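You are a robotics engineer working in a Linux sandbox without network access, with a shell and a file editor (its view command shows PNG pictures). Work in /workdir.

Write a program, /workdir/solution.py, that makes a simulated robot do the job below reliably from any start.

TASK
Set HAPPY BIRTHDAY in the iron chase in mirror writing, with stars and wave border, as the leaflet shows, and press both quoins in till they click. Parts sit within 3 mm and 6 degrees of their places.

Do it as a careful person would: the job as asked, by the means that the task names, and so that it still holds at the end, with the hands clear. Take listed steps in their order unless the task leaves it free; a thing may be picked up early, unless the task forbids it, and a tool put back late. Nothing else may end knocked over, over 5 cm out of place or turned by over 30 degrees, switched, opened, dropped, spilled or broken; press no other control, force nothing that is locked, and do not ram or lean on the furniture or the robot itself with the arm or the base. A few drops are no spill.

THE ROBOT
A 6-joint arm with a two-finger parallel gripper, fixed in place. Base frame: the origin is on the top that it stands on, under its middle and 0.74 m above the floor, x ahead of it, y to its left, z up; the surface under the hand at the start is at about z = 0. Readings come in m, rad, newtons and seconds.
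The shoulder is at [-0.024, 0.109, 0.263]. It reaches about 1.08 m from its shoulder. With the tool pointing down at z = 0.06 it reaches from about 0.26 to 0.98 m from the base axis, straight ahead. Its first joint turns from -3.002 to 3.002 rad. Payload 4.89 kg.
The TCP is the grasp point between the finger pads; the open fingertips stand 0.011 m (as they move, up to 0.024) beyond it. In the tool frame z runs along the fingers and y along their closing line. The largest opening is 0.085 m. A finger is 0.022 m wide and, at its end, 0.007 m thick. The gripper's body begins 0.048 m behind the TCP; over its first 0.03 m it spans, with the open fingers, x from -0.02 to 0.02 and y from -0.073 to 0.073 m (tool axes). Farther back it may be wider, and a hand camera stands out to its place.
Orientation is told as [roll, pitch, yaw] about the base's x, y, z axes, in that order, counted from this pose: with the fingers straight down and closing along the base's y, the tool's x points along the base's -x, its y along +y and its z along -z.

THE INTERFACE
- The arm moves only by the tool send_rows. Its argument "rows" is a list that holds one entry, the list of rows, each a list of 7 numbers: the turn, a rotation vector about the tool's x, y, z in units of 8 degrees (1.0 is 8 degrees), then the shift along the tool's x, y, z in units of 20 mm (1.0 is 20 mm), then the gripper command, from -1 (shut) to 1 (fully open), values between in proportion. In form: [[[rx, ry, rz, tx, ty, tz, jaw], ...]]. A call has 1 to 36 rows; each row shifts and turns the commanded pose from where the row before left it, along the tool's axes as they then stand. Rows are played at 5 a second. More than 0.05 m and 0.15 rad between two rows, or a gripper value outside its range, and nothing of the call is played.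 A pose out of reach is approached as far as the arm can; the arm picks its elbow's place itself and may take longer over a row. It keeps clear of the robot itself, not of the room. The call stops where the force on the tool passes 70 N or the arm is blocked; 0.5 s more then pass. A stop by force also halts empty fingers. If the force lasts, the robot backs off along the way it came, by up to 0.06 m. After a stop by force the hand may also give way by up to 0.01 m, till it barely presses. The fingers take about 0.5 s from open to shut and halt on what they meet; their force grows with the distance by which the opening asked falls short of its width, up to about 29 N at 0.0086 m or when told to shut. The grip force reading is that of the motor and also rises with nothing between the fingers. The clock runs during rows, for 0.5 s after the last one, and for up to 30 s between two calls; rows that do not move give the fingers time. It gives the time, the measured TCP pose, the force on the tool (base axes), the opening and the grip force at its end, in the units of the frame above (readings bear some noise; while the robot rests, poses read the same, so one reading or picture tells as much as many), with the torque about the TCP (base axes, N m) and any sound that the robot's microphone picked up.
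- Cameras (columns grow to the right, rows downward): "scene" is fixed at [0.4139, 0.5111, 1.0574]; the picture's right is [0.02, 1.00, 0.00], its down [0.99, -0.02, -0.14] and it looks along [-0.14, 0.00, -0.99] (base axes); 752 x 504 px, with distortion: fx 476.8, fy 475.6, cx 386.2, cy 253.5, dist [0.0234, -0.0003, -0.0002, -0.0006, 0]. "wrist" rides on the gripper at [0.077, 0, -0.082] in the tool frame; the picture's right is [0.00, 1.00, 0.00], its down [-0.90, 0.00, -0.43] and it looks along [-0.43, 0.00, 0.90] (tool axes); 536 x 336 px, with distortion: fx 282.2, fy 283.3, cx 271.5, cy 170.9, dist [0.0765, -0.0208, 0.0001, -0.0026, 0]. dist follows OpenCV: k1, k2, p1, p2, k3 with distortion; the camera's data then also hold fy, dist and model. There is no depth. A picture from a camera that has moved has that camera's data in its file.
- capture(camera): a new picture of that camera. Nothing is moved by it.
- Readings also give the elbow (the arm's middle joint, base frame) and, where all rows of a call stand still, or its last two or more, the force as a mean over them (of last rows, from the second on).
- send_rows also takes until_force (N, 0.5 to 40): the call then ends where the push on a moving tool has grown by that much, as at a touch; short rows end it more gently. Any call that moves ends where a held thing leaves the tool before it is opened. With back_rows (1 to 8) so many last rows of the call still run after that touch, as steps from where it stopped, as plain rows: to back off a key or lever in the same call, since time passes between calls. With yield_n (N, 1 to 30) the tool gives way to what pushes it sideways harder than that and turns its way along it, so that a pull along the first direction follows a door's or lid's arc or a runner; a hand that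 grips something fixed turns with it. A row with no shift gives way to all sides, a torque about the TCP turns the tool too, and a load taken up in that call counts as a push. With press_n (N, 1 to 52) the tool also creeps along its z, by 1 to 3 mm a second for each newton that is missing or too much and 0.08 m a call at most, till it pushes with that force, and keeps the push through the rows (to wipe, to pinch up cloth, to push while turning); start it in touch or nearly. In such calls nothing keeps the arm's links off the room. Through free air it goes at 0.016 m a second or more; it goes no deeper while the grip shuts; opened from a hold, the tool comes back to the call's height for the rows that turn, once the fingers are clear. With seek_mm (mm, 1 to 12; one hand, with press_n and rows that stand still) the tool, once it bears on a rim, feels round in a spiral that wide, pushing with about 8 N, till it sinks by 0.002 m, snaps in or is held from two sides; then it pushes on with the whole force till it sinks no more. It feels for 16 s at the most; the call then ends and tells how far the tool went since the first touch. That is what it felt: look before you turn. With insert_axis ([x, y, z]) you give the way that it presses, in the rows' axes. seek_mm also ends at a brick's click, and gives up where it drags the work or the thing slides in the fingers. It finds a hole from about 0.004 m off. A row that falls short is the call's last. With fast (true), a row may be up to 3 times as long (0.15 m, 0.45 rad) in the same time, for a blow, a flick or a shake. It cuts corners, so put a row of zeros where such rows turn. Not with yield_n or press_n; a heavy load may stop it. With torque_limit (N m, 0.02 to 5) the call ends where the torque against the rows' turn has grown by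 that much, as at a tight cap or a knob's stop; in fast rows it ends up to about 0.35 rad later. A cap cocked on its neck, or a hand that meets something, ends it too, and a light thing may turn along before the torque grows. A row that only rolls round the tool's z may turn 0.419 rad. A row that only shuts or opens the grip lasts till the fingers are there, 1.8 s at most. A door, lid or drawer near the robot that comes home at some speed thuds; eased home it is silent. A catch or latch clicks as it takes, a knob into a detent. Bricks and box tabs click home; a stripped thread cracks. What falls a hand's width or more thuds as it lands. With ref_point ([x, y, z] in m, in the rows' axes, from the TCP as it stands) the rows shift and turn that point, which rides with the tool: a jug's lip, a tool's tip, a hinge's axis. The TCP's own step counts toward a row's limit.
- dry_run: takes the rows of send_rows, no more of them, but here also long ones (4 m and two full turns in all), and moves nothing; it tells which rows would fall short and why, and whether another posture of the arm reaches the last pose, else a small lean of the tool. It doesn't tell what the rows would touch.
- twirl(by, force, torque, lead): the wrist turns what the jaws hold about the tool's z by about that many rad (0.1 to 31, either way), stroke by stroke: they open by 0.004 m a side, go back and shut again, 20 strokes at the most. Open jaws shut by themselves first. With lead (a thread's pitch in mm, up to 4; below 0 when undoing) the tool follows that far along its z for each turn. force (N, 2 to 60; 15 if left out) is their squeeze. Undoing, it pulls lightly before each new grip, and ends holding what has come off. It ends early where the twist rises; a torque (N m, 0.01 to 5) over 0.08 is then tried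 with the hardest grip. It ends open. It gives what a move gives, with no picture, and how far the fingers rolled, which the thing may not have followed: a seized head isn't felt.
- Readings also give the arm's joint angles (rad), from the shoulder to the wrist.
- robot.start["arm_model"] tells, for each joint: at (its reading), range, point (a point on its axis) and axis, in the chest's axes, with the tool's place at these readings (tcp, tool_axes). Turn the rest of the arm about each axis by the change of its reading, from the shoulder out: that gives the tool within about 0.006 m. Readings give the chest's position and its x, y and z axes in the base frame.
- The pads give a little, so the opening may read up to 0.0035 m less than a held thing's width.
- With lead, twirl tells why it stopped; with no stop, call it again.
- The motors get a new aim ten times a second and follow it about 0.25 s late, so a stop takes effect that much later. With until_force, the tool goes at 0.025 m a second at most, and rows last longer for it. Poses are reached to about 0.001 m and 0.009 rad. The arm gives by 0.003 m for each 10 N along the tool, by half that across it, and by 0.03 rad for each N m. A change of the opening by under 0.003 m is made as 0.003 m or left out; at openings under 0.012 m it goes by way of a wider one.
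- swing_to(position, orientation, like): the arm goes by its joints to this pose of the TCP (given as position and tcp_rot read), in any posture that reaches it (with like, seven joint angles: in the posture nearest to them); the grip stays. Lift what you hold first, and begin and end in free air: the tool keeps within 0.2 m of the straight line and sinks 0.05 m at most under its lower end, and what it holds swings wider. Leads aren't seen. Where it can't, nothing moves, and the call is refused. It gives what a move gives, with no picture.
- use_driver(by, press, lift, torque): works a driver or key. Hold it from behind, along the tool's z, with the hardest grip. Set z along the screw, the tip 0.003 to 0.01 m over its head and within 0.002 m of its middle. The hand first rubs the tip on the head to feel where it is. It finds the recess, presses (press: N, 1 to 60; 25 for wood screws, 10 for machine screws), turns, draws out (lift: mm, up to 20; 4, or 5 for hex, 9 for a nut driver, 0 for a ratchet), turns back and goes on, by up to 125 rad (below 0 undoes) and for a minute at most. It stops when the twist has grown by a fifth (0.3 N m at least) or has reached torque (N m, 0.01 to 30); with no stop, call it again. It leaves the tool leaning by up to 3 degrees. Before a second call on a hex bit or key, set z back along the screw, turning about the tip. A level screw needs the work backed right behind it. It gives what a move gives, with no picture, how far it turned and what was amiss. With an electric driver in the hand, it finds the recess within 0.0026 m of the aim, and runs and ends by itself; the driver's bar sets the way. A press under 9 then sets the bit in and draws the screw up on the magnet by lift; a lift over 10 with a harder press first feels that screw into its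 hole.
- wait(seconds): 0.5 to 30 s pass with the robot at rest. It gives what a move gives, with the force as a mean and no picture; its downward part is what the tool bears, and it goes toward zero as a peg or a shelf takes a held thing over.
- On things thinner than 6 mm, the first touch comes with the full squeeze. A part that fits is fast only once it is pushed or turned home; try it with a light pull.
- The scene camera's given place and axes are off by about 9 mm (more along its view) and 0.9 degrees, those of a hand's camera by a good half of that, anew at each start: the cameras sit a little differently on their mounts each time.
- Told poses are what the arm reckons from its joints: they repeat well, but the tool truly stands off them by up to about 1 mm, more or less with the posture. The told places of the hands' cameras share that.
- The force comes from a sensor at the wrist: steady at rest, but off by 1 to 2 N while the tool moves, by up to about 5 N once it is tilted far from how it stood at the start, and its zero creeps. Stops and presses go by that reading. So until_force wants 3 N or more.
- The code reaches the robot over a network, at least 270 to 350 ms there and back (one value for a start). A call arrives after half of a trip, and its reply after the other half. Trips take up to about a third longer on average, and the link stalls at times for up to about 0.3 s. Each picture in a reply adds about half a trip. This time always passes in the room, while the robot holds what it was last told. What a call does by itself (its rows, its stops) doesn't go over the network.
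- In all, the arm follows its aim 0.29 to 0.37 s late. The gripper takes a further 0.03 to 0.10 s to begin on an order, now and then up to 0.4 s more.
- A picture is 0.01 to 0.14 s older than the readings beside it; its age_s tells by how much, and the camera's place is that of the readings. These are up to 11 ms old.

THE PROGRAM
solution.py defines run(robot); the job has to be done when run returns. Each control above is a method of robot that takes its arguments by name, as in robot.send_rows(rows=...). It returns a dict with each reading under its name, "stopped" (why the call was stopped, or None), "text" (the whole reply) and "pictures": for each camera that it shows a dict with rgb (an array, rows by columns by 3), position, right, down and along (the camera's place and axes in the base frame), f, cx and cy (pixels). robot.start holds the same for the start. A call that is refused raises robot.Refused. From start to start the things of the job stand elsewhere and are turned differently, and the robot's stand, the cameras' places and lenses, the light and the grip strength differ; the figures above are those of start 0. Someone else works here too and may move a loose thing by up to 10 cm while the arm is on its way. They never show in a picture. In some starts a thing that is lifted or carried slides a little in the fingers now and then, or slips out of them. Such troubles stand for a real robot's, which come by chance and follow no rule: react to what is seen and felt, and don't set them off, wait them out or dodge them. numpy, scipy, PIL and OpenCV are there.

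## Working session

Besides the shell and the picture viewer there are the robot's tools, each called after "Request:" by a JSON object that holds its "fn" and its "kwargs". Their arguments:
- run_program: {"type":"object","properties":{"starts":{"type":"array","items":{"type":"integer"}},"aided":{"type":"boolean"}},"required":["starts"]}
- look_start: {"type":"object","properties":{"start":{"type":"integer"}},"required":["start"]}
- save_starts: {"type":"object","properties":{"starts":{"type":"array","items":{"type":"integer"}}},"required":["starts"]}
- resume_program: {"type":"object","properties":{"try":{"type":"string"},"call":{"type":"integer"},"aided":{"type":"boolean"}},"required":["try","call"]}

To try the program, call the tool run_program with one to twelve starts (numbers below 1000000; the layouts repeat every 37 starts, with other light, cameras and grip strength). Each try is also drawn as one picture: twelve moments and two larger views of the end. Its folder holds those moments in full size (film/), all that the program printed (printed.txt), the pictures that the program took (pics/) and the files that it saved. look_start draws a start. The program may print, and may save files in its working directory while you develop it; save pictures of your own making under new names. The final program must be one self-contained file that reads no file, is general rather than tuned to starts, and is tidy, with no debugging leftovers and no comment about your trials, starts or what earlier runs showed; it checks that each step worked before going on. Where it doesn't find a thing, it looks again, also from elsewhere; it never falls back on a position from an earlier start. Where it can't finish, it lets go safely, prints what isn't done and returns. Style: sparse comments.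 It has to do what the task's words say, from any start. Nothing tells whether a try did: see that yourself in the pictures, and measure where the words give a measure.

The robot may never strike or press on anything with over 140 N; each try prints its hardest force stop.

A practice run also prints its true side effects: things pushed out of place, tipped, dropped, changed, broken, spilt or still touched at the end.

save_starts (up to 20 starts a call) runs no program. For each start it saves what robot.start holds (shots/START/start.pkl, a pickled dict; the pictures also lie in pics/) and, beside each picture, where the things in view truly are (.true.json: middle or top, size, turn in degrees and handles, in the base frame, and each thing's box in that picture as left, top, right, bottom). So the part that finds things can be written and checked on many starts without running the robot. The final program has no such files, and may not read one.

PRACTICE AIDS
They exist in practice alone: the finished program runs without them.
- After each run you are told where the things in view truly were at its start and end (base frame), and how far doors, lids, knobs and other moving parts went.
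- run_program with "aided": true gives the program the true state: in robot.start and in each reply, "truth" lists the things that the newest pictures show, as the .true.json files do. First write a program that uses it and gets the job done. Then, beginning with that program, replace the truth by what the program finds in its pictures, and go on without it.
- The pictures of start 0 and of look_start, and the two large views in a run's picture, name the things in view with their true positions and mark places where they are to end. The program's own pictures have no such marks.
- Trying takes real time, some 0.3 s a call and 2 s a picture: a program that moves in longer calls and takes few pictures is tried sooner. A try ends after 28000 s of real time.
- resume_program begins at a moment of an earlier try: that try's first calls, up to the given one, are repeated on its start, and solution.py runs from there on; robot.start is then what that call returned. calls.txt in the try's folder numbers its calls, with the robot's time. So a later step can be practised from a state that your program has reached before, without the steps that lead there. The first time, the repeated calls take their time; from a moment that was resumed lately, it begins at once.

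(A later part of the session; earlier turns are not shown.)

```bash
cd /workdir; cat src/d_bench.py src/f_world.py
```

```text
CHANNELS = [rectangle(-78.5, 78.5, *span) * MM for span in ((27.4, 62.3), (-24.4, 10.6), (-59.3, -40.4))]
LABEL = rectangle(-25.2, 25.2, -78.4, -67) * MM
DEPTH = 10.5 * MM
FLOOR = CHASE_HALF[2] - DEPTH


class Board(Body):
    OUTLINE = Outline.of_box(BOARD_HALF, 0.008)

    def __init__(self, T, views=()):
        super().__init__(T, BOARD_HALF, views)
        self.flat = True

    def terms(self, view, reach, boxes):
        return [edge_terms(view, np.clip(view.warmth, -0.2, 1.2), self.OUTLINE, self.pose, reach, 0.15, boxes)]

    def refit(self):
        """Fits from several places along the board, since its ends are few of its edges."""
        fits = [Board(self.pose @ pose(p=EX * x), self.views).fit((20, 20, 12, 8, 5, 3)) for x in np.arange(-0.1, 0.11, 0.02)]
        self.pose = max(fits, key=lambda fit: fit.support).pose


class Leaflet(Body):
    """y runs up the sheet, which leans back beside the board."""

    OUTLINE = Outline.of_figures([rectangle(-0.21, 0.21, -0.15, 0.15)], 0, 0.008)

    def __init__(self, board, x=0.0, views=()):
        foot = board @ pose(turn(EX, LEAFLET_SLOPE), (x, 0.173, 0.005 - BOARD_HALF[2]))
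        super().__init__(foot @ pose(p=(0, 0.15, 0)), np.array([0.21, 0.15, 0]), views)
        self.flat = True

    def terms(self, view, reach, boxes):
        return [edge_terms(view, view.light, self.OUTLINE, self.pose, reach, 0.08, boxes)]

    @property
    def box(self):
        side, front = (0.003, 0.001) if self.edges > 0.3 else (0.05, 0.003)
        return box(-self.half - (side, 0, 0.1), self.half + (side, 0.005, front), self.pose)


class Chase(Body):
    """x runs along the channels and y away from the foot."""

    OUTLINE = Outline.of_box(CHASE_HALF, 0.004)
    LABEL = Outline.of_figures([LABEL], CHASE_HALF[2], 0.003)
    RIMS = Outline.of_figures(CHANNELS, CHASE_HALF[2], 0.004, sunk=True)

    def __init__(self, T, views):
        super().__init__(T, CHASE_HALF, views)

    def terms(self, view, reach, boxes):
        return [edge_terms(view, view.green, self.LABEL, self.pose, reach, 0.03, boxes),
                edge_terms(view, view.light, self.OUTLINE, self.pose, reach, 0.04, boxes, signed=False),
                edge_terms(view, view.light, self.RIMS, self.pose, reach, 0.04, boxes, signed=False)]

    def ends_seen(self, boxes):
        """The share found of the edges across the channels, which alone fix the place along them."""
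        found = np.zeros(0)
        for view in self.views:
            for _, weight, J in self.terms(view, 2, boxes):
                found = np.r_[found, weight[np.abs(unit(J[:, 3:6]) @ self.pose[:3, 1]) < 0.01]]
        return found.sum() / max(len(found), 10)

    @property
    def bars(self):
        """The floor and the bars round the channels as boxes."""
        x, y, z = CHASE_HALF
        end = CHANNELS[0][:, 0].max()
        edges = np.unique([-y, y, *np.concatenate(CHANNELS)[:, 1]]).reshape(-1, 2)
        spans = [(-x, x, *edge) for edge in edges] + [(-x, -end, -y, y), (end, x, -y, y)]
        return [box(-CHASE_HALF, (x, y, FLOOR), self.pose)] + [
            box((x0, y0, -z), (x1, y1, z), self.pose) for x0, x1, y0, y1 in spans]


def grid(x, y, step):
    xs, ys = np.arange(*x, step), np.arange(*y, step)
    return lattice(xs, ys, (0,)).reshape(len(xs), len(ys), 3)


def pattern_search(layers, step, size, angles):
    """For each angle the best score and cell; layers pair a map with a pattern as a function of x and y."""
    square, found = grid(*[(-size, size + step / 2)] * 2, step), []
    for angle in angles:
        x, y, _ = np.moveaxis(square @ turn(EZ, angle), -1, 0)
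        score = sum(cv2.filter2D(np.float32(image), -1, np.float32(pattern(x, y)), borderType=cv2.BORDER_CONSTANT)
                    for image, pattern in layers)
        found.append((score.max(), angle, np.unravel_index(score.argmax(), score.shape)))
    return sorted(found, reverse=True)


def find_board(picture):
    """The board's pose from the scene picture: x points away from the robot, y toward the leaflet."""
    view, step = View(picture, Optics()), 0.006
    P = grid((-0.8, 1.2), (-1.2, 1.2), step) + EZ * 2 * BOARD_HALF[2]
    wood = np.clip((mean_seen(mosaic([view], "hue", P)) - 0.25) / 0.1, 0, 1)

    def pattern(x, y):
        outside = np.maximum(np.abs(x) - BOARD_HALF[0], np.abs(y) - BOARD_HALF[1])
        return np.clip(-outside / step, -1, 1) * (np.abs(outside) < 0.04)

    _, angle, cell = pattern_search([(wood, pattern)], step, 0.48, np.arange(0, 180, 2) * DEG)[0]
    backward = turn(EZ, angle)[:, 0] @ P[cell] < 0
    return pose(turn(EZ, angle + np.pi * backward), P[cell] - EZ * BOARD_HALF[2])


def find_leaflet(views, board):
    fits = [Leaflet(board, x, views).fit((10, 8, 5, 3, 2)) for x in np.arange(-0.06, 0.07, 0.012)]
    best = max(fits, key=lambda fit: fit.support)
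    return best if best.edges > 0.3 else Leaflet(board)


def room_boxes(board, leaflet, margin=0.0):
    """The leaflet, the shelf and the walls."""
    bench = board @ pose(p=-EZ * BOARD_HALF[2])
    boxes = [leaflet.box, box((-2, 0.077, 0.536), (1, 0.5, 0.563), bench),
             box((-2, 0.39, 0), (1, 0.6, 1), bench), box((0.62, -1, 0), (0.8, 1, 1), bench)]
    return [(T, half + margin) for T, half in boxes]


def learn_colours(views, optics, board):
    on_board = apply(board, grid((-0.33, 0.33), (-0.11, 0.11), 0.01))
    on_bench = apply(board, grid((-0.2, 0.45), (-0.3, -0.19), 0.01))
    optics.board = np.nanpercentile(mosaic(views, "hue", on_board), 65)
    optics.board_green = np.nanmedian(mosaic(views, "green", on_board))
    optics.bench = np.nanmedian(mosaic(views, "hue", on_bench))


def find_chase(views, board, boxes=()):
    step = 0.002
    P = apply(board, grid((-0.4, 0.4), (-0.34, 0.16), step) + EZ * (BOARD_HALF[2] + 2 * CHASE_HALF[2]))
    yellow = mean_seen(mosaic(views, "green", P))
    yellow = np.clip((yellow - np.median(yellow)) / 0.15, 0, 1)
    cold = np.clip(2 - 3 * mean_seen(mosaic(views, "warmth", P)), -1, 1)

    def inside(x, y, figure, margin=0.0):
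        (x0, y0), (x1, y1) = figure.min(0) - margin, figure.max(0) + margin
        return 1.0 * ((x > x0) & (x < x1) & (y > y0) & (y < y1))

    def label(x, y):
        return 4 * (3 * inside(x, y, LABEL) - inside(x, y, LABEL, 0.008))

    def iron(x, y):
        return 0.1 * (inside(x, y, corners(CHASE_HALF[:2])) - inside(x, y, LABEL))

    found = pattern_search([(yellow, label), (cold, iron)], step, 0.134, np.arange(0, 360, 3) * DEG)
    fits = []
    for _, angle, cell in found[:5]:
        start = pose(board[:3, :3] @ turn(EZ, angle), P[cell] - EZ * CHASE_HALF[2])
        fits.append(Chase(start, views).fit((8, 8, 6, 4, 3, 2), [0.05] * 3 + [0.01, 0.01, 0.004], boxes=boxes))
    return max(fits, key=lambda fit: fit.edges)


def heading_of(T):
    return np.arctan2(T[1, 0], T[0, 0])


class Bench:
    """Where everything stands, as the wrist camera finds it."""

    STEP = 0.002

    def __init__(self, arm):
        self.arm, self.optics = arm, Optics()
        self.mount = inv(arm.tool) @ View(arm.robot.start["pictures"]["wrist"], self.optics).told
        self.board = self.chase = None
        self.surveyed = False
        self.views, self.loose, self.placed, self.locked = [], [], {}, set()

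    @property
    def parts(self):
        return self.loose + list(self.placed.values())

    def boxes(self, but=None):
        return [part.box for part in self.parts if part is not but]

    def vacant(self, point):
        return all(box_distance(body, point) > 0.003 for body in self.boxes())

    def level(self, P):
        """The height of what lies under the points."""
        height = np.zeros(np.shape(P)[:-1])
        for body in (self.board, self.chase):
            over = (np.abs(apply(inv(body.pose), P)[..., :2]) < body.half[:2]).all(-1)
            height = np.where(over, body.place[2] + body.half[2], height)
        return height

    def floors(self, point):
        """The heights on which a part at the point may rest."""
        level = float(self.level(point))
        return [level, level - DEPTH] if level > 0.012 else [level]

    def settle(self, part):
        """Lays the part flat on the bench or the board, where the pictures show it nearly so."""
        heights = np.sort(apply(part.pose, corners(part.half))[:, 2])[:4]
        level = self.level(part.place + corners((0.004, 0.004, 0))).max()
        even = np.ptp(self.level(apply(part.pose, corners(part.half + 0.003)))) == 0
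        part.flat = np.ptp(heights) < (0.012 if even else 0.006) and abs(heights.mean() - level) < 0.008 and level < 0.012
        if part.flat:
            part.pose = part.laid(part.place, level)
            part.fit((5, 3, 2, 2))
        return part

    def traces(self, views, voids):
        """The bench's cells, and how much each looks like a part that is not known yet."""
        P = apply(self.board.pose, grid((-0.52, 0.52), (-0.37, 0.196), self.STEP))
        level = self.level(P)
        P[..., 2] = level + np.where(level > 0.02, 0.004, 0.011)
        label = box((*LABEL.min(0), 0.009), (*LABEL.max(0), 0.01), self.chase.pose)
        unknown = []
        for view in views:
            mask = np.ones(view.hue.shape, np.float32)
            for T, half in [label, *voids, *self.boxes()]:
                cv2.fillConvexPoly(mask, cv2.convexHull(view.project(apply(T, corners(half + 0.002))).astype(np.int32)), 0)
            unknown.append(view.pick(mask, view.project(P)))
        warmth, green, iron = mosaic(views, "warmth", P, self.arm.STAND), mosaic(views, "green", P, self.arm.STAND), level > 0.02
        bare = (box_distance(self.board.box, P) > 0.008) & (level == 0) | (cv2.erode(np.uint8(iron), np.ones((11, 11))) > 0)
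        wood = mean_seen(np.clip((warmth - np.where(bare, 0.55, 1.3)) / 0.5, 0, 1) * unknown)
        blue = np.where(iron, (self.optics.iron_green - 0.08 - green) / 0.08, (np.where(level > 0, 0.55, -0.2) - warmth) / 0.4)
        ink = mean_seen(np.clip(blue, 0, 1) * unknown) * (cv2.dilate(wood, np.ones((7, 7))) > 0.3)
        return P, np.minimum(wood + ink, 1) * (box_distance(self.arm.room[0], P) > -0.006)

    def spots(self, views, voids, bars=True):
        """Unexplained blobs as (middle, heading of the long side, whether it is a long bar)."""
        if not views:
            return []
        P, trace = self.traces(views, voids)

        def bar(x, y):
            inside = (np.abs(x) < 0.074) & (np.abs(y) < 0.006)
            fringe = (np.abs(x) < 0.095) & (np.abs(y) < 0.025) & ((np.abs(x) > 0.085) | (np.abs(y) > 0.018))
            return inside / inside.sum() - 0.3 * fringe / fringe.sum()

        if bars and not any(part.kind is WAVE for part in self.parts):
            closed = cv2.morphologyEx(np.float32(trace), cv2.MORPH_CLOSE, np.ones((4, 4)))
            peak = np.maximum(cv2.dilate(cv2.GaussianBlur(closed, (0, 0), 2), np.ones((9, 9))), 0.35)
            score, angle, cell = pattern_search([(np.minimum(closed / peak, 1), bar)], self.STEP, 0.1, np.arange(0, 180, 3) * DEG)[0]
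            if score > 0.7:
                return [(P[cell], heading_of(self.board.pose) + angle, True)]
        smooth, found = cv2.GaussianBlur(trace, (0, 0), 3), []
        peaks = np.argwhere((smooth > 0.3) & (smooth == cv2.dilate(smooth, np.ones((11, 11)))))
        for cell in sorted(map(tuple, peaks), key=lambda cell: -smooth[cell]):
            middle = P[cell]
            for _ in range(3):
                near = norm((P - middle)[..., :2], axis=-1) < 0.022
                middle = np.average(P[near], 0, trace[near] ** 2)
            long = np.linalg.eigh(np.cov(P[near][:, :2].T, aweights=trace[near] ** 2))[1][:, 1]
            found.append((middle, np.arctan2(long[1], long[0]), False))
        return found

    def read_shape(self, kinds, turns, views, point, heading):
        """The kind and turn that fit the silhouettes best, or None."""
        parts = [Part(kind, resting(kind, turn(EZ, heading) @ R, point, level), views).fit((8, 7, 6, 4, 3))
                 for kind in kinds for R in turns for level in self.floors(point)]
        ranking = []
        for part in sorted(parts, key=lambda part: -part.edges - 0.1 * part.inked())[:8]:
            P = apply(self.settle(part.fit((3, 2, 2))).pose, corners(part.half))
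            adrift = abs((P[:, 2] - self.level(P)).min()) if not part.flat and self.level(P).max() < 0.012 else 0
            ranking.append((part.agreement() + 0.15 * part.inked() - 25 * max(adrift - 0.002, 0), part))
        score, best = max(ranking, key=lambda entry: entry[0])
        rival = max([s for s, part in ranking if part.pose[:3, 2] @ best.pose[:3, 2] < 0.8] + [0])
        best.sure = len(views) > 2 and score > max(rival + 0.08, 0.35)
        return best if score > 0.2 else None

    def read_wave(self, views, point, heading):
        """The border, by its face if the pictures show that, else by its silhouettes; or None."""
        bar = self.read_shape([BAR], [turn(EX, a) for a in np.arange(0, 360, 30) * DEG], views, point, heading)
        starts = [resting(WAVE, turn(EZ, heading), point, level) for level in self.floors(point)] + ([bar.pose] if bar else [])
        faces = [Part(WAVE, T @ pose(p=EX * x), views).fit((8, 6, 4, 3, 2, 2)) for T in starts for x in np.arange(-24, 25, 6) * MM]
        faces = [face for face in faces if face.likeness() > 0.75]
        if faces:
            bar = self.settle(max(faces, key=Part.agreement))
            bar.sure = True
            return bar
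        if not bar or bar.agreement() < 0.25:
            return None
        bar.kind = WAVE
        return bar

    def identify(self, views, point, heading, long):
        """What the pictures show at the spot, or None."""
        quarter = np.pi / 2
        if not views:
            return None
        if long:
            return self.read_wave(views, point, heading)
        turns = [turn(EY, k * quarter) for k in range(4)]
        turns += [turn(EZ, k * quarter) @ turn(EX, quarter) for k in range(4)]
        patch = mosaic(views, "green", point + lattice((-0.004, 0, 0.004), (-0.004, 0, 0.004), (0.004,)))
        if (patch > self.optics.board_green + 0.22).sum() > np.isfinite(patch).sum() / 2:
            return self.read_shape([QUOIN], turns, views, point, heading - quarter)
        uprights = [resting(TYPE["I"], np.eye(3), point, level) for level in self.floors(point)]
        part = max((read_face(views, T, np.arange(0, 360, 6) * DEG) for T in uprights), key=Part.likeness)
        if part.likeness() > 0.75:
            return self.settle(part)
        shape = self.read_shape(UNREAD, turns, views, point, heading - quarter)
        if shape and shape.inked() > 0:
            part = read_face(views, shape.pose, np.array([-6, 0, 6, 174, 180, 186]) * DEG)
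            if part.sure:
                return self.settle(part)
        return shape

    def snap(self, hidden=()):
        picture = self.arm.robot.capture(camera="wrist")["pictures"]["wrist"]
        return View(picture, self.optics, (self.arm.tool, self.arm.opening, hidden))

    def look(self, point, direction=-EZ, distance=0.15, q6=None):
        """Pictures the point from about that direction and distance; gives a list of one view, or of none."""
        arm, cameras, cost = self.arm, [], []
        side = unit(np.cross(direction, (0.3, 1, 0.1)))
        rolls = np.array([turn(EZ, a) @ DOWN for a in np.arange(0, 360, 15) * DEG])
        for off, round_about in [(0, 0), *lattice((12, 24, 36, 48), range(0, 360, 45))]:
            ray = turn(direction, round_about * DEG) @ turn(side, off * DEG) @ direction
            for far in (1, 1.2, 1.5):
                cameras += [pose(R, point - ray * distance * far) for R in align(-EZ, ray) @ rolls]
                cost += [off / 8 + 8 * (far - 1)] * len(rolls)
        tools = np.array(cameras) @ inv(self.mount)
        cost += 0.5 * arm.effort(tools) + 2 * tools[:, 2, 2]
        if q6 is not None:
            cost += 3 * np.abs(arm.model.solve(tools)[0][:, 5] - q6)
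        cost[arm.clearance(tools, 0.085, self.boxes(), TRAVEL_FLOOR, arm.load) < 0.01] = np.inf
        for k in np.argsort(cost)[:21:10]:
            if np.isfinite(cost[k]):
                try:
                    arm.travel(tools[k], self.boxes(), 0 if len(arm.load) else 0.085)
                except Trouble as trouble:
                    print("Trying another viewpoint:", trouble)
                    continue
                self.views.append(self.snap(arm.load))
                return self.views[-1:]
        return []

    def looks(self, point, leans, distance):
        """Views of the point that lean across the channels by these slopes."""
        return [view for lean in leans for view in self.look(point, unit(lean * self.chase.pose[:3, 1] - EZ), distance)]

    def sweep(self, lanes):
        for y in lanes:
            stations = apply(self.board.pose, lattice(np.linspace(-0.36, 0.36, 5), (y,), (0,)))
            gaps = norm(stations - self.arm.tool[:3, 3], axis=1)
            for point in stations[::1 if gaps[0] < gaps[-1] else -1]:
                self.look(point, distance=0.25)

    def cover(self):
        """Pictures what no view shows yet."""
        for point in apply(self.board.pose, lattice(np.arange(-0.42, 0.45, 0.06), np.arange(-0.32, 0.17, 0.06), (0.01,))):
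            around = point + corners((0.025, 0.025, 0))
            free = min(box_distance(body, point) for body in self.arm.STAND) > 0.03
            if free and not np.any([view.sees(around) for view in self.views], 0).all():
                self.look(point, distance=0.25)

    def locate_board(self):
        """Finds the board roughly in the scene picture, then exactly from well clear of the furniture."""
        arm = self.arm
        self.board = Board(find_board(arm.robot.capture(camera="scene")["pictures"]["scene"]))
        arm.room = room_boxes(self.board.pose, Leaflet(self.board.pose), 0.035)
        self.sweep((-0.25, -0.07))
        self.board.views = self.views
        learn_colours(self.views, self.optics, self.board.pose)
        calibrate(self.views, self.optics, [self.board], (40, 40, 40, 30, 30, 20, 20, 12))
        self.board.refit()
        calibrate(self.views, self.optics, [self.board], (12, 8, 8, 5))
        if self.board.fit((4, 3)).edges < 0.3:
            raise Trouble("the board is not found")
        arm.room = room_boxes(self.board.pose, Leaflet(self.board.pose))
        arm.shunned.clear()

    def locate_chase(self):
        """Finds the chase, and learns the camera's mount from views that are rolled round it."""
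        calibrate(self.views, self.optics, [self.board], (12, 8, 5))
        self.chase = find_chase(self.views, self.board.pose)
        for q6, distance in ((-2.4, 0.2), (-0.8, 0.27), (0.8, 0.2), (2.4, 0.27)):
            self.look(self.chase.place, distance=distance, q6=q6)
        self.chase = find_chase(self.views, self.board.pose)
        calibrate(self.views, self.optics, [self.board, self.chase], (6, 5, 4, 3, 3, 2, 2))
        if self.chase.fit((2,)).edges < 0.25:
            raise Trouble("the chase is not found")
        iron = apply(self.chase.pose, grid((-0.09, 0.09), (-0.06, 0.07), 0.005))
        self.optics.iron_green = np.nanmedian(mosaic(self.views, "green", iron))

    def survey(self):
        """Pictures the whole bench and finds everything on it."""
        self.views = []
        if self.surveyed:
            self.sweep((-0.25, -0.07, 0.1))
            self.cover()
            self.board.views = self.views
            self.board.refit()
            self.take_stock(self.views)
            return
        self.locate_board()
        self.sweep((0.1,))
        self.cover()
        self.locate_chase()
        self.surveyed = True
        self.arm.room = room_boxes(self.board.pose, find_leaflet(self.views, self.board.pose))
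        self.find_parts()
        letters = [part for part in self.loose if part.flat and part.kind.glyph]
        calibrate(self.views, self.optics, [self.board, self.chase, *letters], (3, 3, 2, 2))
        for part in self.loose:
            part.fit((3, 2, 2))

    def search(self, point):
        """Looks afresh at the surroundings of the point and at the chase."""
        self.views = []
        for place in [point] * int(norm((point - self.chase.place)[:2]) > 0.02) + [self.chase.place]:
            for side in (-1, 1):
                self.look(place * (1, 1, 0), unit(0.3 * side * self.chase.pose[:3, 1] - EZ), 0.26, 1.5 * side)
        self.take_stock(self.views)

    def take_stock(self, views):
        """Drops what the views do not bear out, and adds what is new in them."""
        if not self.follow_chase(views, guesses=[find_chase(views, self.board.pose).pose]):
            raise Trouble("the chase is not found")
        for slot in [slot for slot in self.placed if slot.channel not in self.locked]:
            if self.seated(slot, views) is False and not self.checked_closely(slot):
                self.loose.append(self.placed.pop(slot))
        for part in list(self.loose):
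            near = best_views(views, part.place, self.boxes(part))
            if near and not (part.sure and self.confirm(part, near)):
                self.loose.remove(part)
        self.find_parts()

    def follow_chase(self, views, boxes=(), guesses=()):
        """Refits the chase and tells whether it is seen; a single view can only trim its known place."""
        known, fits = self.chase.pose, []
        nudges = [pose(p=(x, y, 0)) for x, y in lattice((-0.008, 0, 0.008), (-0.008, 0, 0.008)) if x or y]
        nudges += [pose(turn(EZ, a * DEG)) for a in (-3, 3)]
        for T in [known, *guesses, *[known @ nudge for nudge in nudges]]:
            hiding = [*boxes, *[part.box for part in self.loose]]
            hiding += [(T @ inv(known) @ part.pose, part.half) for part in self.placed.values()]
            spread = (1e-5, 1e-5, 0.002, 3e-4, 3e-4, 1e-6) if T is known else (1e-5, 1e-5, 0.03, 0.004, 0.004, 1e-6)
            chase = Chase(T, views).fit((4, 3, 2, 2) if T is known else (8, 6, 4, 3, 2, 2), spread, T[:3, :3], hiding)
            ends = chase.ends_seen(hiding)
            merit = chase.edges + ends / 2
            if chase.edges > 0.22 and ends > 0.1 and (T is known or merit > 0.65):
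                fits.append((merit + 0.22 * (T is known), chase.pose))
        if not fits:
            return False
        T = max(fits, key=lambda fit: fit[0])[1]
        if len(views) < 2 and displacement(CHASE_HALF, T, known) > 0.0035:
            return False
        for part in self.placed.values():
            part.pose = T @ inv(known) @ part.pose
        self.chase.pose = T
        return True

    def confirm(self, part, views):
        """Refits a loose part, and tells whether it still lies about where it did."""
        if not views:
            return False
        spread = None if part.flat else (0.03, 0.03, 0.1, 0.004, 0.004, 0.001)
        seen = Part(part.kind, part.pose, views)
        seen.flat = part.flat
        seen.fit((8, 6, 4, 3, 2, 2), spread, boxes=self.boxes(part))
        if not seen.shown():
            return False
        part.pose = seen.pose
        return True

    def seated(self, slot, views):
        """Whether the slot's part sits in its place; None if the views do not show the place."""
        part, target = self.placed[slot], self.chase.pose @ slot.seat
        views = best_views(views, target[:3, 3] + EZ * 0.008, ())
        if not views:
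            return None
        seen = Part(part.kind, target, views)
        spread = (0.2 if part.kind.glyph else 0.01, 0.01, 0.05, 0.003, 0.002, 0.002)
        seen.fit((6, 4, 3, 2, 2), spread, target[:3, :3], self.boxes(part) + self.chase.bars)
        if not seen.shown() or not slot.holds(inv(self.chase.pose) @ seen.pose):
            return False
        part.pose = seen.pose
        return True

    def checked_closely(self, slot):
        """False if new pictures from close by show that the slot's part does not sit in its place."""
        views = self.looks((self.chase.pose @ slot.seat)[:3, 3], (0.45, 0, -0.45), 0.17)
        self.follow_chase(views)
        return self.seated(slot, views) is not False

    def misread(self, part, view):
        """Corrects a loose block, and says so, if the view plainly shows another letter or the same one turned round."""
        if part.kind not in TYPE.values():
            return False
        read = proofread(Part(part.kind, part.pose, [view]))
        turned = read.pose[:3, 1] @ part.pose[:3, 1] < 0 and part.kind.name not in SYMMETRIC
        wrong = read.sure and (read.kind is not part.kind or turned)
        if wrong:
            self.loose[self.loose.index(part)] = self.settle(read)
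        return wrong

    def reread(self, parts):
        """Studies the parts anew from close by."""
        for part in parts:
            self.loose.remove(part)
            self.loose += filter(None, [self.study(part.place, heading_of(part.pose) + np.pi / 2, False)])

    def find_parts(self):
        voids, bars = [], True
        for _ in range(6):
            spots = self.spots(self.views, voids, bars)
            if not spots:
                break
            while spots:
                spot = spots.pop(np.argmin([norm(point - self.arm.tool[:3, 3]) for point, *_ in spots]))
                if self.vacant(spot[0]):
                    part = self.identify(best_views(self.views, spot[0], self.boxes()), *spot)
                    part = part if part and part.certain else self.study(*spot)
                    if part and self.vacant(part.place):
                        self.loose.append(part)
                    elif spot[2]:
                        bars = False
                    else:
                        voids.append(box(spot[0] - 0.02, spot[0] + 0.02))

    def study(self, point, heading, long):
        """Looks closely from one side after another till it is plain what lies at the spot; None if nothing does."""
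        distance = 0.2 if long else 0.15
        views = self.look(point, distance=distance)
        near = [spot for spot in self.spots(views, (), long) if norm((spot[0] - point)[:2]) < 0.03 + 0.05 * long]
        spots = [spot for spot in near if spot[2] == long and norm((spot[0] - point)[:2]) < 0.03]
        point, heading, _ = min(spots, key=lambda spot: norm(spot[0] - point), default=(point, heading, long))
        part = self.identify(views, point, heading, long)
        if not near and not (part and part.kind.glyph and part.likeness() > 0.75 and self.vacant(part.place)):
            return None
        sides = (0, 180, 90, 270) if part and part.kind is QUOIN else (90, 270, 0, 180)
        for side in sides:
            if part and part.certain:
                break
            views += self.look(point, unit(turn(EZ, heading + side * DEG) @ EX * 1.1 - EZ), distance)
            part = self.identify(views, point, heading, long)
        return part if part or long else Part(CLUTTER, resting(CLUTTER, np.eye(3), point, float(self.level(point))))
```

```bash
cd /workdir; cat src/h_job.py
```

```text
WAVE_TILT = 4 * DEG


def tipped(kind, angle):
    """A turn about a part's lower right edge that lifts its left end."""
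    toe = kind.half * (1, 0, -1)
    return pose(p=toe) @ pose(turn(EY, angle)) @ pose(p=-toe)


class Compositor:
    """Carries out the job, slot by slot."""

    def __init__(self, robot):
        self.arm = Arm(robot)
        self.bench = Bench(self.arm)
        self.planner = Planner(self.bench)
        self.slots = forme()
        self.setbacks = (Trouble, robot.Refused, ValueError, LookupError, ArithmeticError, cv2.error)
        self.held = self.grasp = self.in_hand = None
        self.focus, self.proofed, self.bias = None, False, {}

    @property
    def empty(self):
        return [slot for slot in self.slots if slot not in self.bench.placed]

    @property
    def unlocked(self):
        return [slot for slot in self.slots if slot.kind is QUOIN and slot.channel not in self.bench.locked]

    @property
    def gripping(self):
        return self.held is not None and abs(self.arm.opening - self.grasp.width) < 0.005

    def touched(self, path, **options):
        """Follows the path; tells whether a touch ended the move."""
        start, stopped = self.arm.aim, self.arm.follow(path, **options)
        if stopped and any(reason in stopped for reason in ("left the tool", "blocked", "out of reach")):
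            if "left the tool" not in stopped:
                self.arm.shun(path[-1])
                self.arm.back_out([start, *path])
            raise Trouble(stopped)
        return bool(stopped)

    def feel(self, goal, force, step=0.001):
        return self.touched(self.arm.line(self.arm.aim, goal, step), until_force=force)

    def descend(self, above, goal, force):
        return self.touched(self.arm.line(self.arm.aim, above) + self.arm.line(above, goal, 0.005), until_force=force)

    def rise(self):
        self.touched(self.arm.line(self.arm.aim, hover(self.arm.aim), 0.015))

    def take(self, part, grasp):
        """Picks the part up; gives False if a last look shows that the plan has to be made anew."""
        arm, bench, planned = self.arm, self.bench, part.pose
        self.focus = part.place
        arm.travel(hover(planned @ grasp.tool), bench.boxes(), grasp.opening)
        view = bench.snap()
        seen = bench.confirm(part, [view])
        if not seen and not bench.confirm(part, bench.look(part.place)):
            bench.loose.remove(part)
            raise Trouble(f"'{part.kind.name}' is not where it was")
        if displacement(part.half, part.pose, planned) > 0.004 or (seen and bench.misread(part, view)):
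            return False
        goal = part.pose @ grasp.tool
        if not seen:
            arm.travel(hover(goal), bench.boxes(), grasp.opening)
        bench.loose.remove(part)
        self.descend(hover(goal), goal, 8)
        if norm((arm.tool - goal)[:3, 3]) > 0.003:
            arm.shun(goal)
            raise Trouble("the fingers met something")
        in_hand = inv(arm.tool) @ part.pose
        arm.grip(0)
        least = 2 * part.half.min() if grasp.askew else grasp.width
        if not least - 0.0045 < arm.opening < grasp.width + 0.0045:
            arm.grip(max(grasp.opening, arm.opening + 0.008))
            arm.shun(goal)
            raise Trouble(f"'{part.kind.name}' is not between the fingers as planned")
        R, p = in_hand[:3, :3], in_hand[:3, 3]
        closing = EY if grasp.askew else R[:, np.abs(R[1]).argmax()]
        self.held, self.grasp, grasp.width = part, grasp, arm.opening
        self.hold(pose(align(closing * np.sign(closing[1]), EY) @ R, p * (1, 0, 1)))
        self.rise()
        return True

    def hold(self, in_hand):
        self.in_hand, self.arm.load = in_hand, as_balls(self.held.half, in_hand)

    def inspect(self):
        """Pictures the held part, and notes it if it has slid between the fingers."""
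        view, tool, part = self.bench.snap(), self.arm.tool, self.held
        if not self.gripping:
            raise Trouble("the held thing left the tool")
        seen = Part(part.kind, tool @ self.in_hand, [view])
        seen.fit((12, 10, 7, 5, 3, 2, 2), (0.002, 0.1, 0.002, 0.003, 0.001, 0.003), tool[:3, :3])
        slid = departure(inv(tool) @ seen.pose, self.in_hand)
        if seen.shown() and (norm(slid[3:]) > 0.004 or abs(slid[1]) > (0.03 if part.kind is WAVE else 0.12)):
            self.hold(nudged(self.in_hand, slid * (0, 1, 0, 1, 0, 1)))
        return view

    def let_go(self):
        T = self.arm.tool @ self.in_hand
        self.held, self.arm.load = None, np.zeros((0, 4))
        self.arm.grip(self.grasp.width + 0.008)
        self.rise()
        return T

    def put_down(self, landing):
        arm, bench, part = self.arm, self.bench, self.held
        arm.travel(hover(landing @ inv(self.in_hand)), bench.boxes())
        self.inspect()
        self.focus, goal = landing[:3, 3], landing @ inv(self.in_hand)
        self.descend(hover(goal), shifted(goal, 0.007 * EZ), 8)
        if (arm.tool - goal)[2, 3] > (0.022 if self.grasp.askew else 0.011):
            raise Trouble("something is in the way of putting a part down")
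        self.feel(shifted(goal, -0.006 * EZ), 3)
        T = self.let_go()
        long = T[:3, int(part.kind is not WAVE)]
        if part.kind is WAVE and abs(long[2]) > 0.9:
            part.pose, part.flat = resting(WAVE, landing[:3, :3], T[:3, 3], float(bench.level(T[:3, 3]))), True
        else:
            bench.views = []
            part = bench.study(T[:3, 3], np.arctan2(long[1], long[0]), part.kind is WAVE)
        if part is None:
            raise Trouble("a part is not where it was put down")
        part.staged = True
        bench.loose.append(part)

    def push(self, part, start, end):
        """Pushes the part along with the shut fingertips, then finds it again."""
        arm, bench = self.arm, self.bench
        self.focus = part.place
        arm.travel(hover(start), bench.boxes(), 0)
        bench.loose.remove(part)
        if self.feel(start, 6, 0.005):
            arm.shun(start)
            raise Trouble("the fingers met something")
        self.feel(end, 6, 0.005)
        way = (arm.tool - start)[:3, 3]
        self.touched([shifted(arm.aim, -0.004 * unit(way))])
        self.rise()
        self.focus = part.place + way
        bench.search(self.focus)

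    def steer(self, goal, normal):
        """Trims the hand's place across the normal till it reads as the goal does."""
        arm = self.arm
        for _ in range(3):
            miss = (goal - arm.tool)[:3, 3]
            miss -= normal * (miss @ normal)
            if norm(miss) < 0.001 and abs(miss @ self.bench.chase.pose[:3, 1]) < 0.0003:
                break
            self.touched([shifted(arm.aim, 0.8 * miss)])

    def offset(self, slot, point=(0, 0, 0)):
        """How far a point of the held part is from where it belongs, in the chase's axes."""
        return apply(inv(self.bench.chase.pose @ slot.seat) @ self.arm.tool @ self.in_hand, point) - point

    def sink(self, slot, height, point):
        """Lowers the held part till the point is that far above its place, feeling for the channel on the way."""
        arm, normal = self.arm, self.bench.chase.pose[:3, 2]
        for force in (4, 8):
            if self.offset(slot, point)[2] > height + 0.0025:
                self.feel(shifted(arm.aim, normal * (height - self.offset(slot, point)[2])), force)
        if self.offset(slot, point)[2] > DEPTH / 2:
            self.touched([arm.aim] * 3, press_n=8, seek_mm=3, insert_axis=list(-normal @ arm.aim[:3, :3]))
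        return self.offset(slot, point)[2] < DEPTH / 2

    def slide(self, slot):
        """Eases the held part off what it bears on, and slides it to the right till it touches."""
        arm, (right, _, normal) = self.arm, self.bench.chase.pose[:3, :3].T
        for force, enough in ((3.5, -0.0015 if slot.kind is not WAVE else 1), (6, -0.005), (7, -0.005)):
            if self.offset(slot)[0] < -0.003:
                self.touched([shifted(arm.aim, arm.give + normal * 0.0012)])
            self.feel(shifted(arm.aim, right * (0.0025 - self.offset(slot)[0])), force)
            if self.offset(slot)[0] > enough:
                return True
        return False

    def lay_wave(self, slot):
        """Swings the wave's left end down into the channel and pushes it to the floor."""
        arm, normal = self.arm, self.bench.chase.pose[:3, 2]
        start = arm.aim @ self.in_hand
        self.touched([start @ tipped(WAVE, -a) @ inv(self.in_hand) for a in np.linspace(0, WAVE_TILT, 13)], until_force=8)
        for force in (8, 12):
            self.feel(shifted(arm.aim, -normal * (self.offset(slot)[2] + 0.002)), force)
            if self.offset(slot)[2] < 0.0025:
                return True
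            self.slide(slot)
        return False

    def enter(self, slot, gap):
        """Lowers the held part by the gap left of its place, the wave right end first; tells whether it went in."""
        arm, bench, kind = self.arm, self.bench, slot.kind
        toe, roll = kind.half * (1, 0, -1), self.grasp.tool[1, 1] > 0
        bias = self.bias.get(roll, self.bias.get(not roll, 0))
        lead = pose(p=(-gap, bias, 0)) @ tipped(kind, WAVE_TILT * (kind is WAVE))

        def held_at(height):
            return bench.chase.pose @ slot.seat @ pose(p=EZ * height) @ lead @ inv(self.in_hand)

        arm.travel(held_at(0.04), bench.boxes())
        self.focus = bench.chase.place
        view = self.inspect()
        slid = departure(self.in_hand, inv(self.grasp.tool))
        if norm(slid[3:]) > 0.009 or norm(slid[:3]) > 0.2:
            raise Trouble(f"'{kind.name}' has slid between the fingers")
        if not bench.follow_chase([view], [(arm.tool @ self.in_hand, kind.half)]):
            if not bench.follow_chase(bench.looks(bench.chase.place, (0.3, -0.3), 0.22)):
                raise Trouble("the chase is not where it was")
            arm.travel(held_at(0.04), bench.boxes())
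        brink = held_at(DEPTH + 0.004)
        self.descend(held_at(0.035), brink, 7)
        if self.offset(slot, toe)[2] > DEPTH + 0.008:
            return False
        self.steer(brink, bench.chase.pose[:3, 2])
        aimed = self.offset(slot, toe)[1]
        if not self.sink(slot, 0.003 if kind is WAVE else -0.001, toe):
            return False
        guided = self.offset(slot, toe)[1] - aimed
        middle = aimed + guided + np.sign(guided) * 0.0004 * (abs(guided) > 0.0006)
        self.bias[roll] = np.clip(0.3 * bias + 0.7 * middle, -0.0025, 0.0025)
        return True

    def insert(self, slot):
        """Sets the held part in the slot, and checks how it sits."""
        arm, bench, part = self.arm, self.bench, self.held
        for gap in np.array((0, 1, -1) if part.kind is QUOIN else (5, 8, 11)) * MM:
            home = self.enter(slot, gap) and (part.kind is QUOIN or self.slide(slot))
            if home and (part.kind is not WAVE or self.lay_wave(slot)):
                break
            self.touched(arm.line(arm.aim, shifted(arm.aim, 0.03 * bench.chase.pose[:3, 2]), 0.01))
        else:
            raise Trouble(f"'{part.kind.name}' does not go into its channel")
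        self.proofed, released = False, self.let_go()
        part.pose, part.flat, bench.placed[slot] = bench.chase.pose @ slot.seat, False, part
        view = bench.snap()
        bench.follow_chase([view])
        if not bench.seated(slot, [view]) and not bench.checked_closely(slot):
            part.pose = released
            bench.loose.append(bench.placed.pop(slot))
            raise Trouble(f"'{part.kind.name}' does not sit in its place")

    def press(self, slot):
        """Presses the quoin in with the shut fingertips till it clicks."""
        arm, bench = self.arm, self.bench
        self.focus, clicks = bench.chase.place, arm.clicks
        top = bench.chase.pose @ slot.seat @ pose(p=(-0.001, 0, QUOIN.half[2] + 0.01))
        turns = lattice((0, -12, 12), (0, -12, 12), (90, -90)) * DEG
        tools = np.array([top @ pose(turn(EX, a) @ turn(EY, b) @ turn(EZ, c) @ DOWN) for a, b, c in turns])
        tools = tools @ pose(p=-EZ * fingertip(0))
        blocked = np.minimum(arm.clearance(tools, 0), arm.clearance(hover(tools), 0)) < 0.002
        goal = tools[(arm.effort(tools) + 100 * blocked + 60 * norm(turns[:, :2], axis=1)).argmin()]
        arm.travel(hover(goal), bench.boxes(), 0)
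        if not self.feel(goal, 8, 0.005):
            self.steer(goal, top[:3, 2])
            self.feel(shifted(arm.aim, -0.014 * top[:3, 2]), 6)
        for force in (25, 35, 45):
            self.touched([arm.aim] * 8, press_n=force)
            if arm.clicks > clicks:
                bench.locked.add(slot.channel)
                break
        self.rise()
        if slot.channel not in bench.locked:
            raise Trouble("the quoin did not click")

    def shift(self, part):
        """Moves the part to a free place, turning it toward upright; else pushes it, or makes room round it."""
        bench, planner = self.bench, self.planner
        wanted = {slot.kind: slot for slot in reversed(self.empty)}
        slot = wanted.get(part.kind)
        plan = planner.transfer(part, slot)
        if not plan:
            stroke = planner.shove(part, slot)
            if stroke:
                self.push(part, *stroke)
                return
        neighbours = [other for other in bench.loose if other is not part and (other.kind in wanted or other.kind in UNREAD)
                      and not other.staged and box_distance(part.box, other.place) < 0.09]
        mover = part
        while not plan and neighbours:
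            mover = min(neighbours, key=lambda other: box_distance(part.box, other.place))
            neighbours.remove(mover)
            plan = planner.transfer(mover, wanted.get(mover.kind))
        if not plan:
            mover, plan = part, planner.fetch(part, slot)
        if not plan:
            part.sure, self.focus = False, part.place
            self.arm.shunned.clear()
            raise Trouble(f"'{part.kind.name}' cannot be taken where it lies")
        grasp, landing = plan
        if self.take(mover, grasp):
            self.put_down(landing)

    def candidates(self, slot):
        """The loose parts of the slot's kind, or else the blocks that are not read yet."""
        fitting = [part for part in self.bench.loose if part.kind is slot.kind]
        unread = [part for part in self.bench.loose if part.kind in UNREAD and slot.kind in TYPE.values()]
        return sorted(fitting or unread, key=lambda part: (part.edges < 0.2, not part.staged, norm(part.place - self.bench.chase.place)))

    def fill(self, slot):
        """Takes the next step toward filling the slot."""
        if not self.candidates(slot):
            have, need = ([thing.kind for thing in things] for things in (self.bench.loose, self.empty))
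            self.bench.reread([part for part in self.bench.loose if have.count(part.kind) > need.count(part.kind)])
        fitting = self.candidates(slot)
        if not fitting:
            self.focus, self.bench.loose = None, [part for part in self.bench.loose if part.kind not in (*UNREAD, CLUTTER)]
            raise Trouble(f"'{slot.kind.name}' is not found")
        for part in fitting:
            grasp = part.kind is slot.kind and part.up[2] > 0 and self.planner.setting_grasp(part, slot)
            if grasp:
                if self.take(part, grasp):
                    self.insert(slot)
                return
        self.shift(fitting[0])

    def tally(self):
        """Counts as set what sits in its place with no gap to its right; all else in the chase counts as loose."""
        bench, broken = self.bench, set()
        for slot in self.slots:
            if slot.channel in broken and slot in bench.placed:
                bench.loose.append(bench.placed.pop(slot))
            for part in bench.loose if slot.channel not in broken and slot not in bench.placed else ():
                for T in part.equal_poses:
                    if part.kind is slot.kind and slot.holds(inv(bench.chase.pose) @ T):
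                        part.pose, bench.placed[slot], self.proofed = T, part, False
            if slot not in bench.placed:
                broken.add(slot.channel)
        bench.loose = [part for part in bench.loose if part not in bench.placed.values()]

    def step(self):
        bench = self.bench
        self.tally()
        strays = [part for part in bench.loose if part.kind is not CLUTTER and bench.level(part.place) > 0.012]
        if strays and self.empty:
            self.shift(min(strays, key=lambda part: part.place @ bench.chase.pose[:3, 0]))
        elif self.empty:
            self.fill(self.empty[0])
        elif not self.proofed:
            bench.search(bench.chase.place)
            self.proofed = True
        else:
            self.press(self.unlocked[0])

    def lift_clear(self):
        arm = self.arm
        if not self.gripping:
            self.held, arm.load = None, np.zeros((0, 4))
        height = arm.aim[2, 3]
        if height < 0.06 or (height < 0.16 and arm.clearance([hover(arm.aim)], arm.opening) > 0.002):
            arm.move(hover(arm.aim), 0.015)

    def free_hand(self):
        if self.gripping:
            arm, part = self.arm, self.held
            poses, cost = self.planner.landings(part, self.held.up)
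            put, boxes = poses @ inv(self.in_hand), self.planner.obstacles(part)
            cost += 100 * (np.minimum(arm.clearance(put, self.grasp.opening, boxes), arm.clearance(hover(put), self.grasp.opening, boxes)) < 0.001)
            self.put_down(poses[(cost + 0.2 * arm.effort(put)).argmin()])

    def recover(self, everywhere):
        """Finds out afresh how things stand, and ends with an empty hand."""
        self.lift_clear()
        if everywhere or self.focus is None:
            self.bench.survey()
        else:
            self.bench.search(self.focus)
        if self.held and not self.gripping:
            raise Trouble("the held thing left the tool")
        self.free_hand()

    def work(self):
        """Goes on as long as it gets further."""
        best, idle, lost = 0, 0, True
        while idle < 36 and (self.empty or self.unlocked):
            try:
                if lost:
                    self.recover(idle > 18)
                else:
                    self.step()
                idle, lost = idle + 1, False
            except self.setbacks as trouble:
                print("Looking again:", trouble)
                if self.held and not self.gripping:
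                    self.focus = self.arm.tool[:3, 3]
                idle, lost = idle + 3, True
            done = len(self.bench.placed) + len(self.bench.locked)
            if done > best:
                best, idle = done, 0
                self.arm.shunned.clear()

    def retire(self):
        """Puts down what is held, if need be right under the hand, and lifts the hand clear."""
        arm = self.arm
        try:
            self.lift_clear()
            self.free_hand()
        except self.setbacks:
            if self.gripping:
                arm.move(shifted(arm.aim, -EZ * arm.aim[2, 3]), 0.003, until_force=4)
                self.let_go()
            self.lift_clear()

    def last_look(self):
        bench = self.bench
        views = bench.look(bench.chase.place, distance=0.22) if bench.placed else []
        if views and bench.follow_chase(views):
            for slot in list(bench.placed):
                if bench.seated(slot, views) is False and not bench.checked_closely(slot):
                    del bench.placed[slot]

    def report(self):
        for slot in self.empty:
            print(f"Not done: '{slot.kind.name}' is not set in line {slot.channel + 1}.")
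        for slot in self.unlocked:
            print(f"Not done: the quoin of line {slot.channel + 1} is not pressed in.")
        if not self.empty and not self.unlocked:
            print("The forme is set, and both quoins have clicked.")


def run(robot):
    job = Compositor(robot)
    for stage in (job.work, job.retire, job.last_look):
        try:
            stage()
        except job.setbacks as trouble:
            print("Stopped short:", trouble)
    job.report()
```

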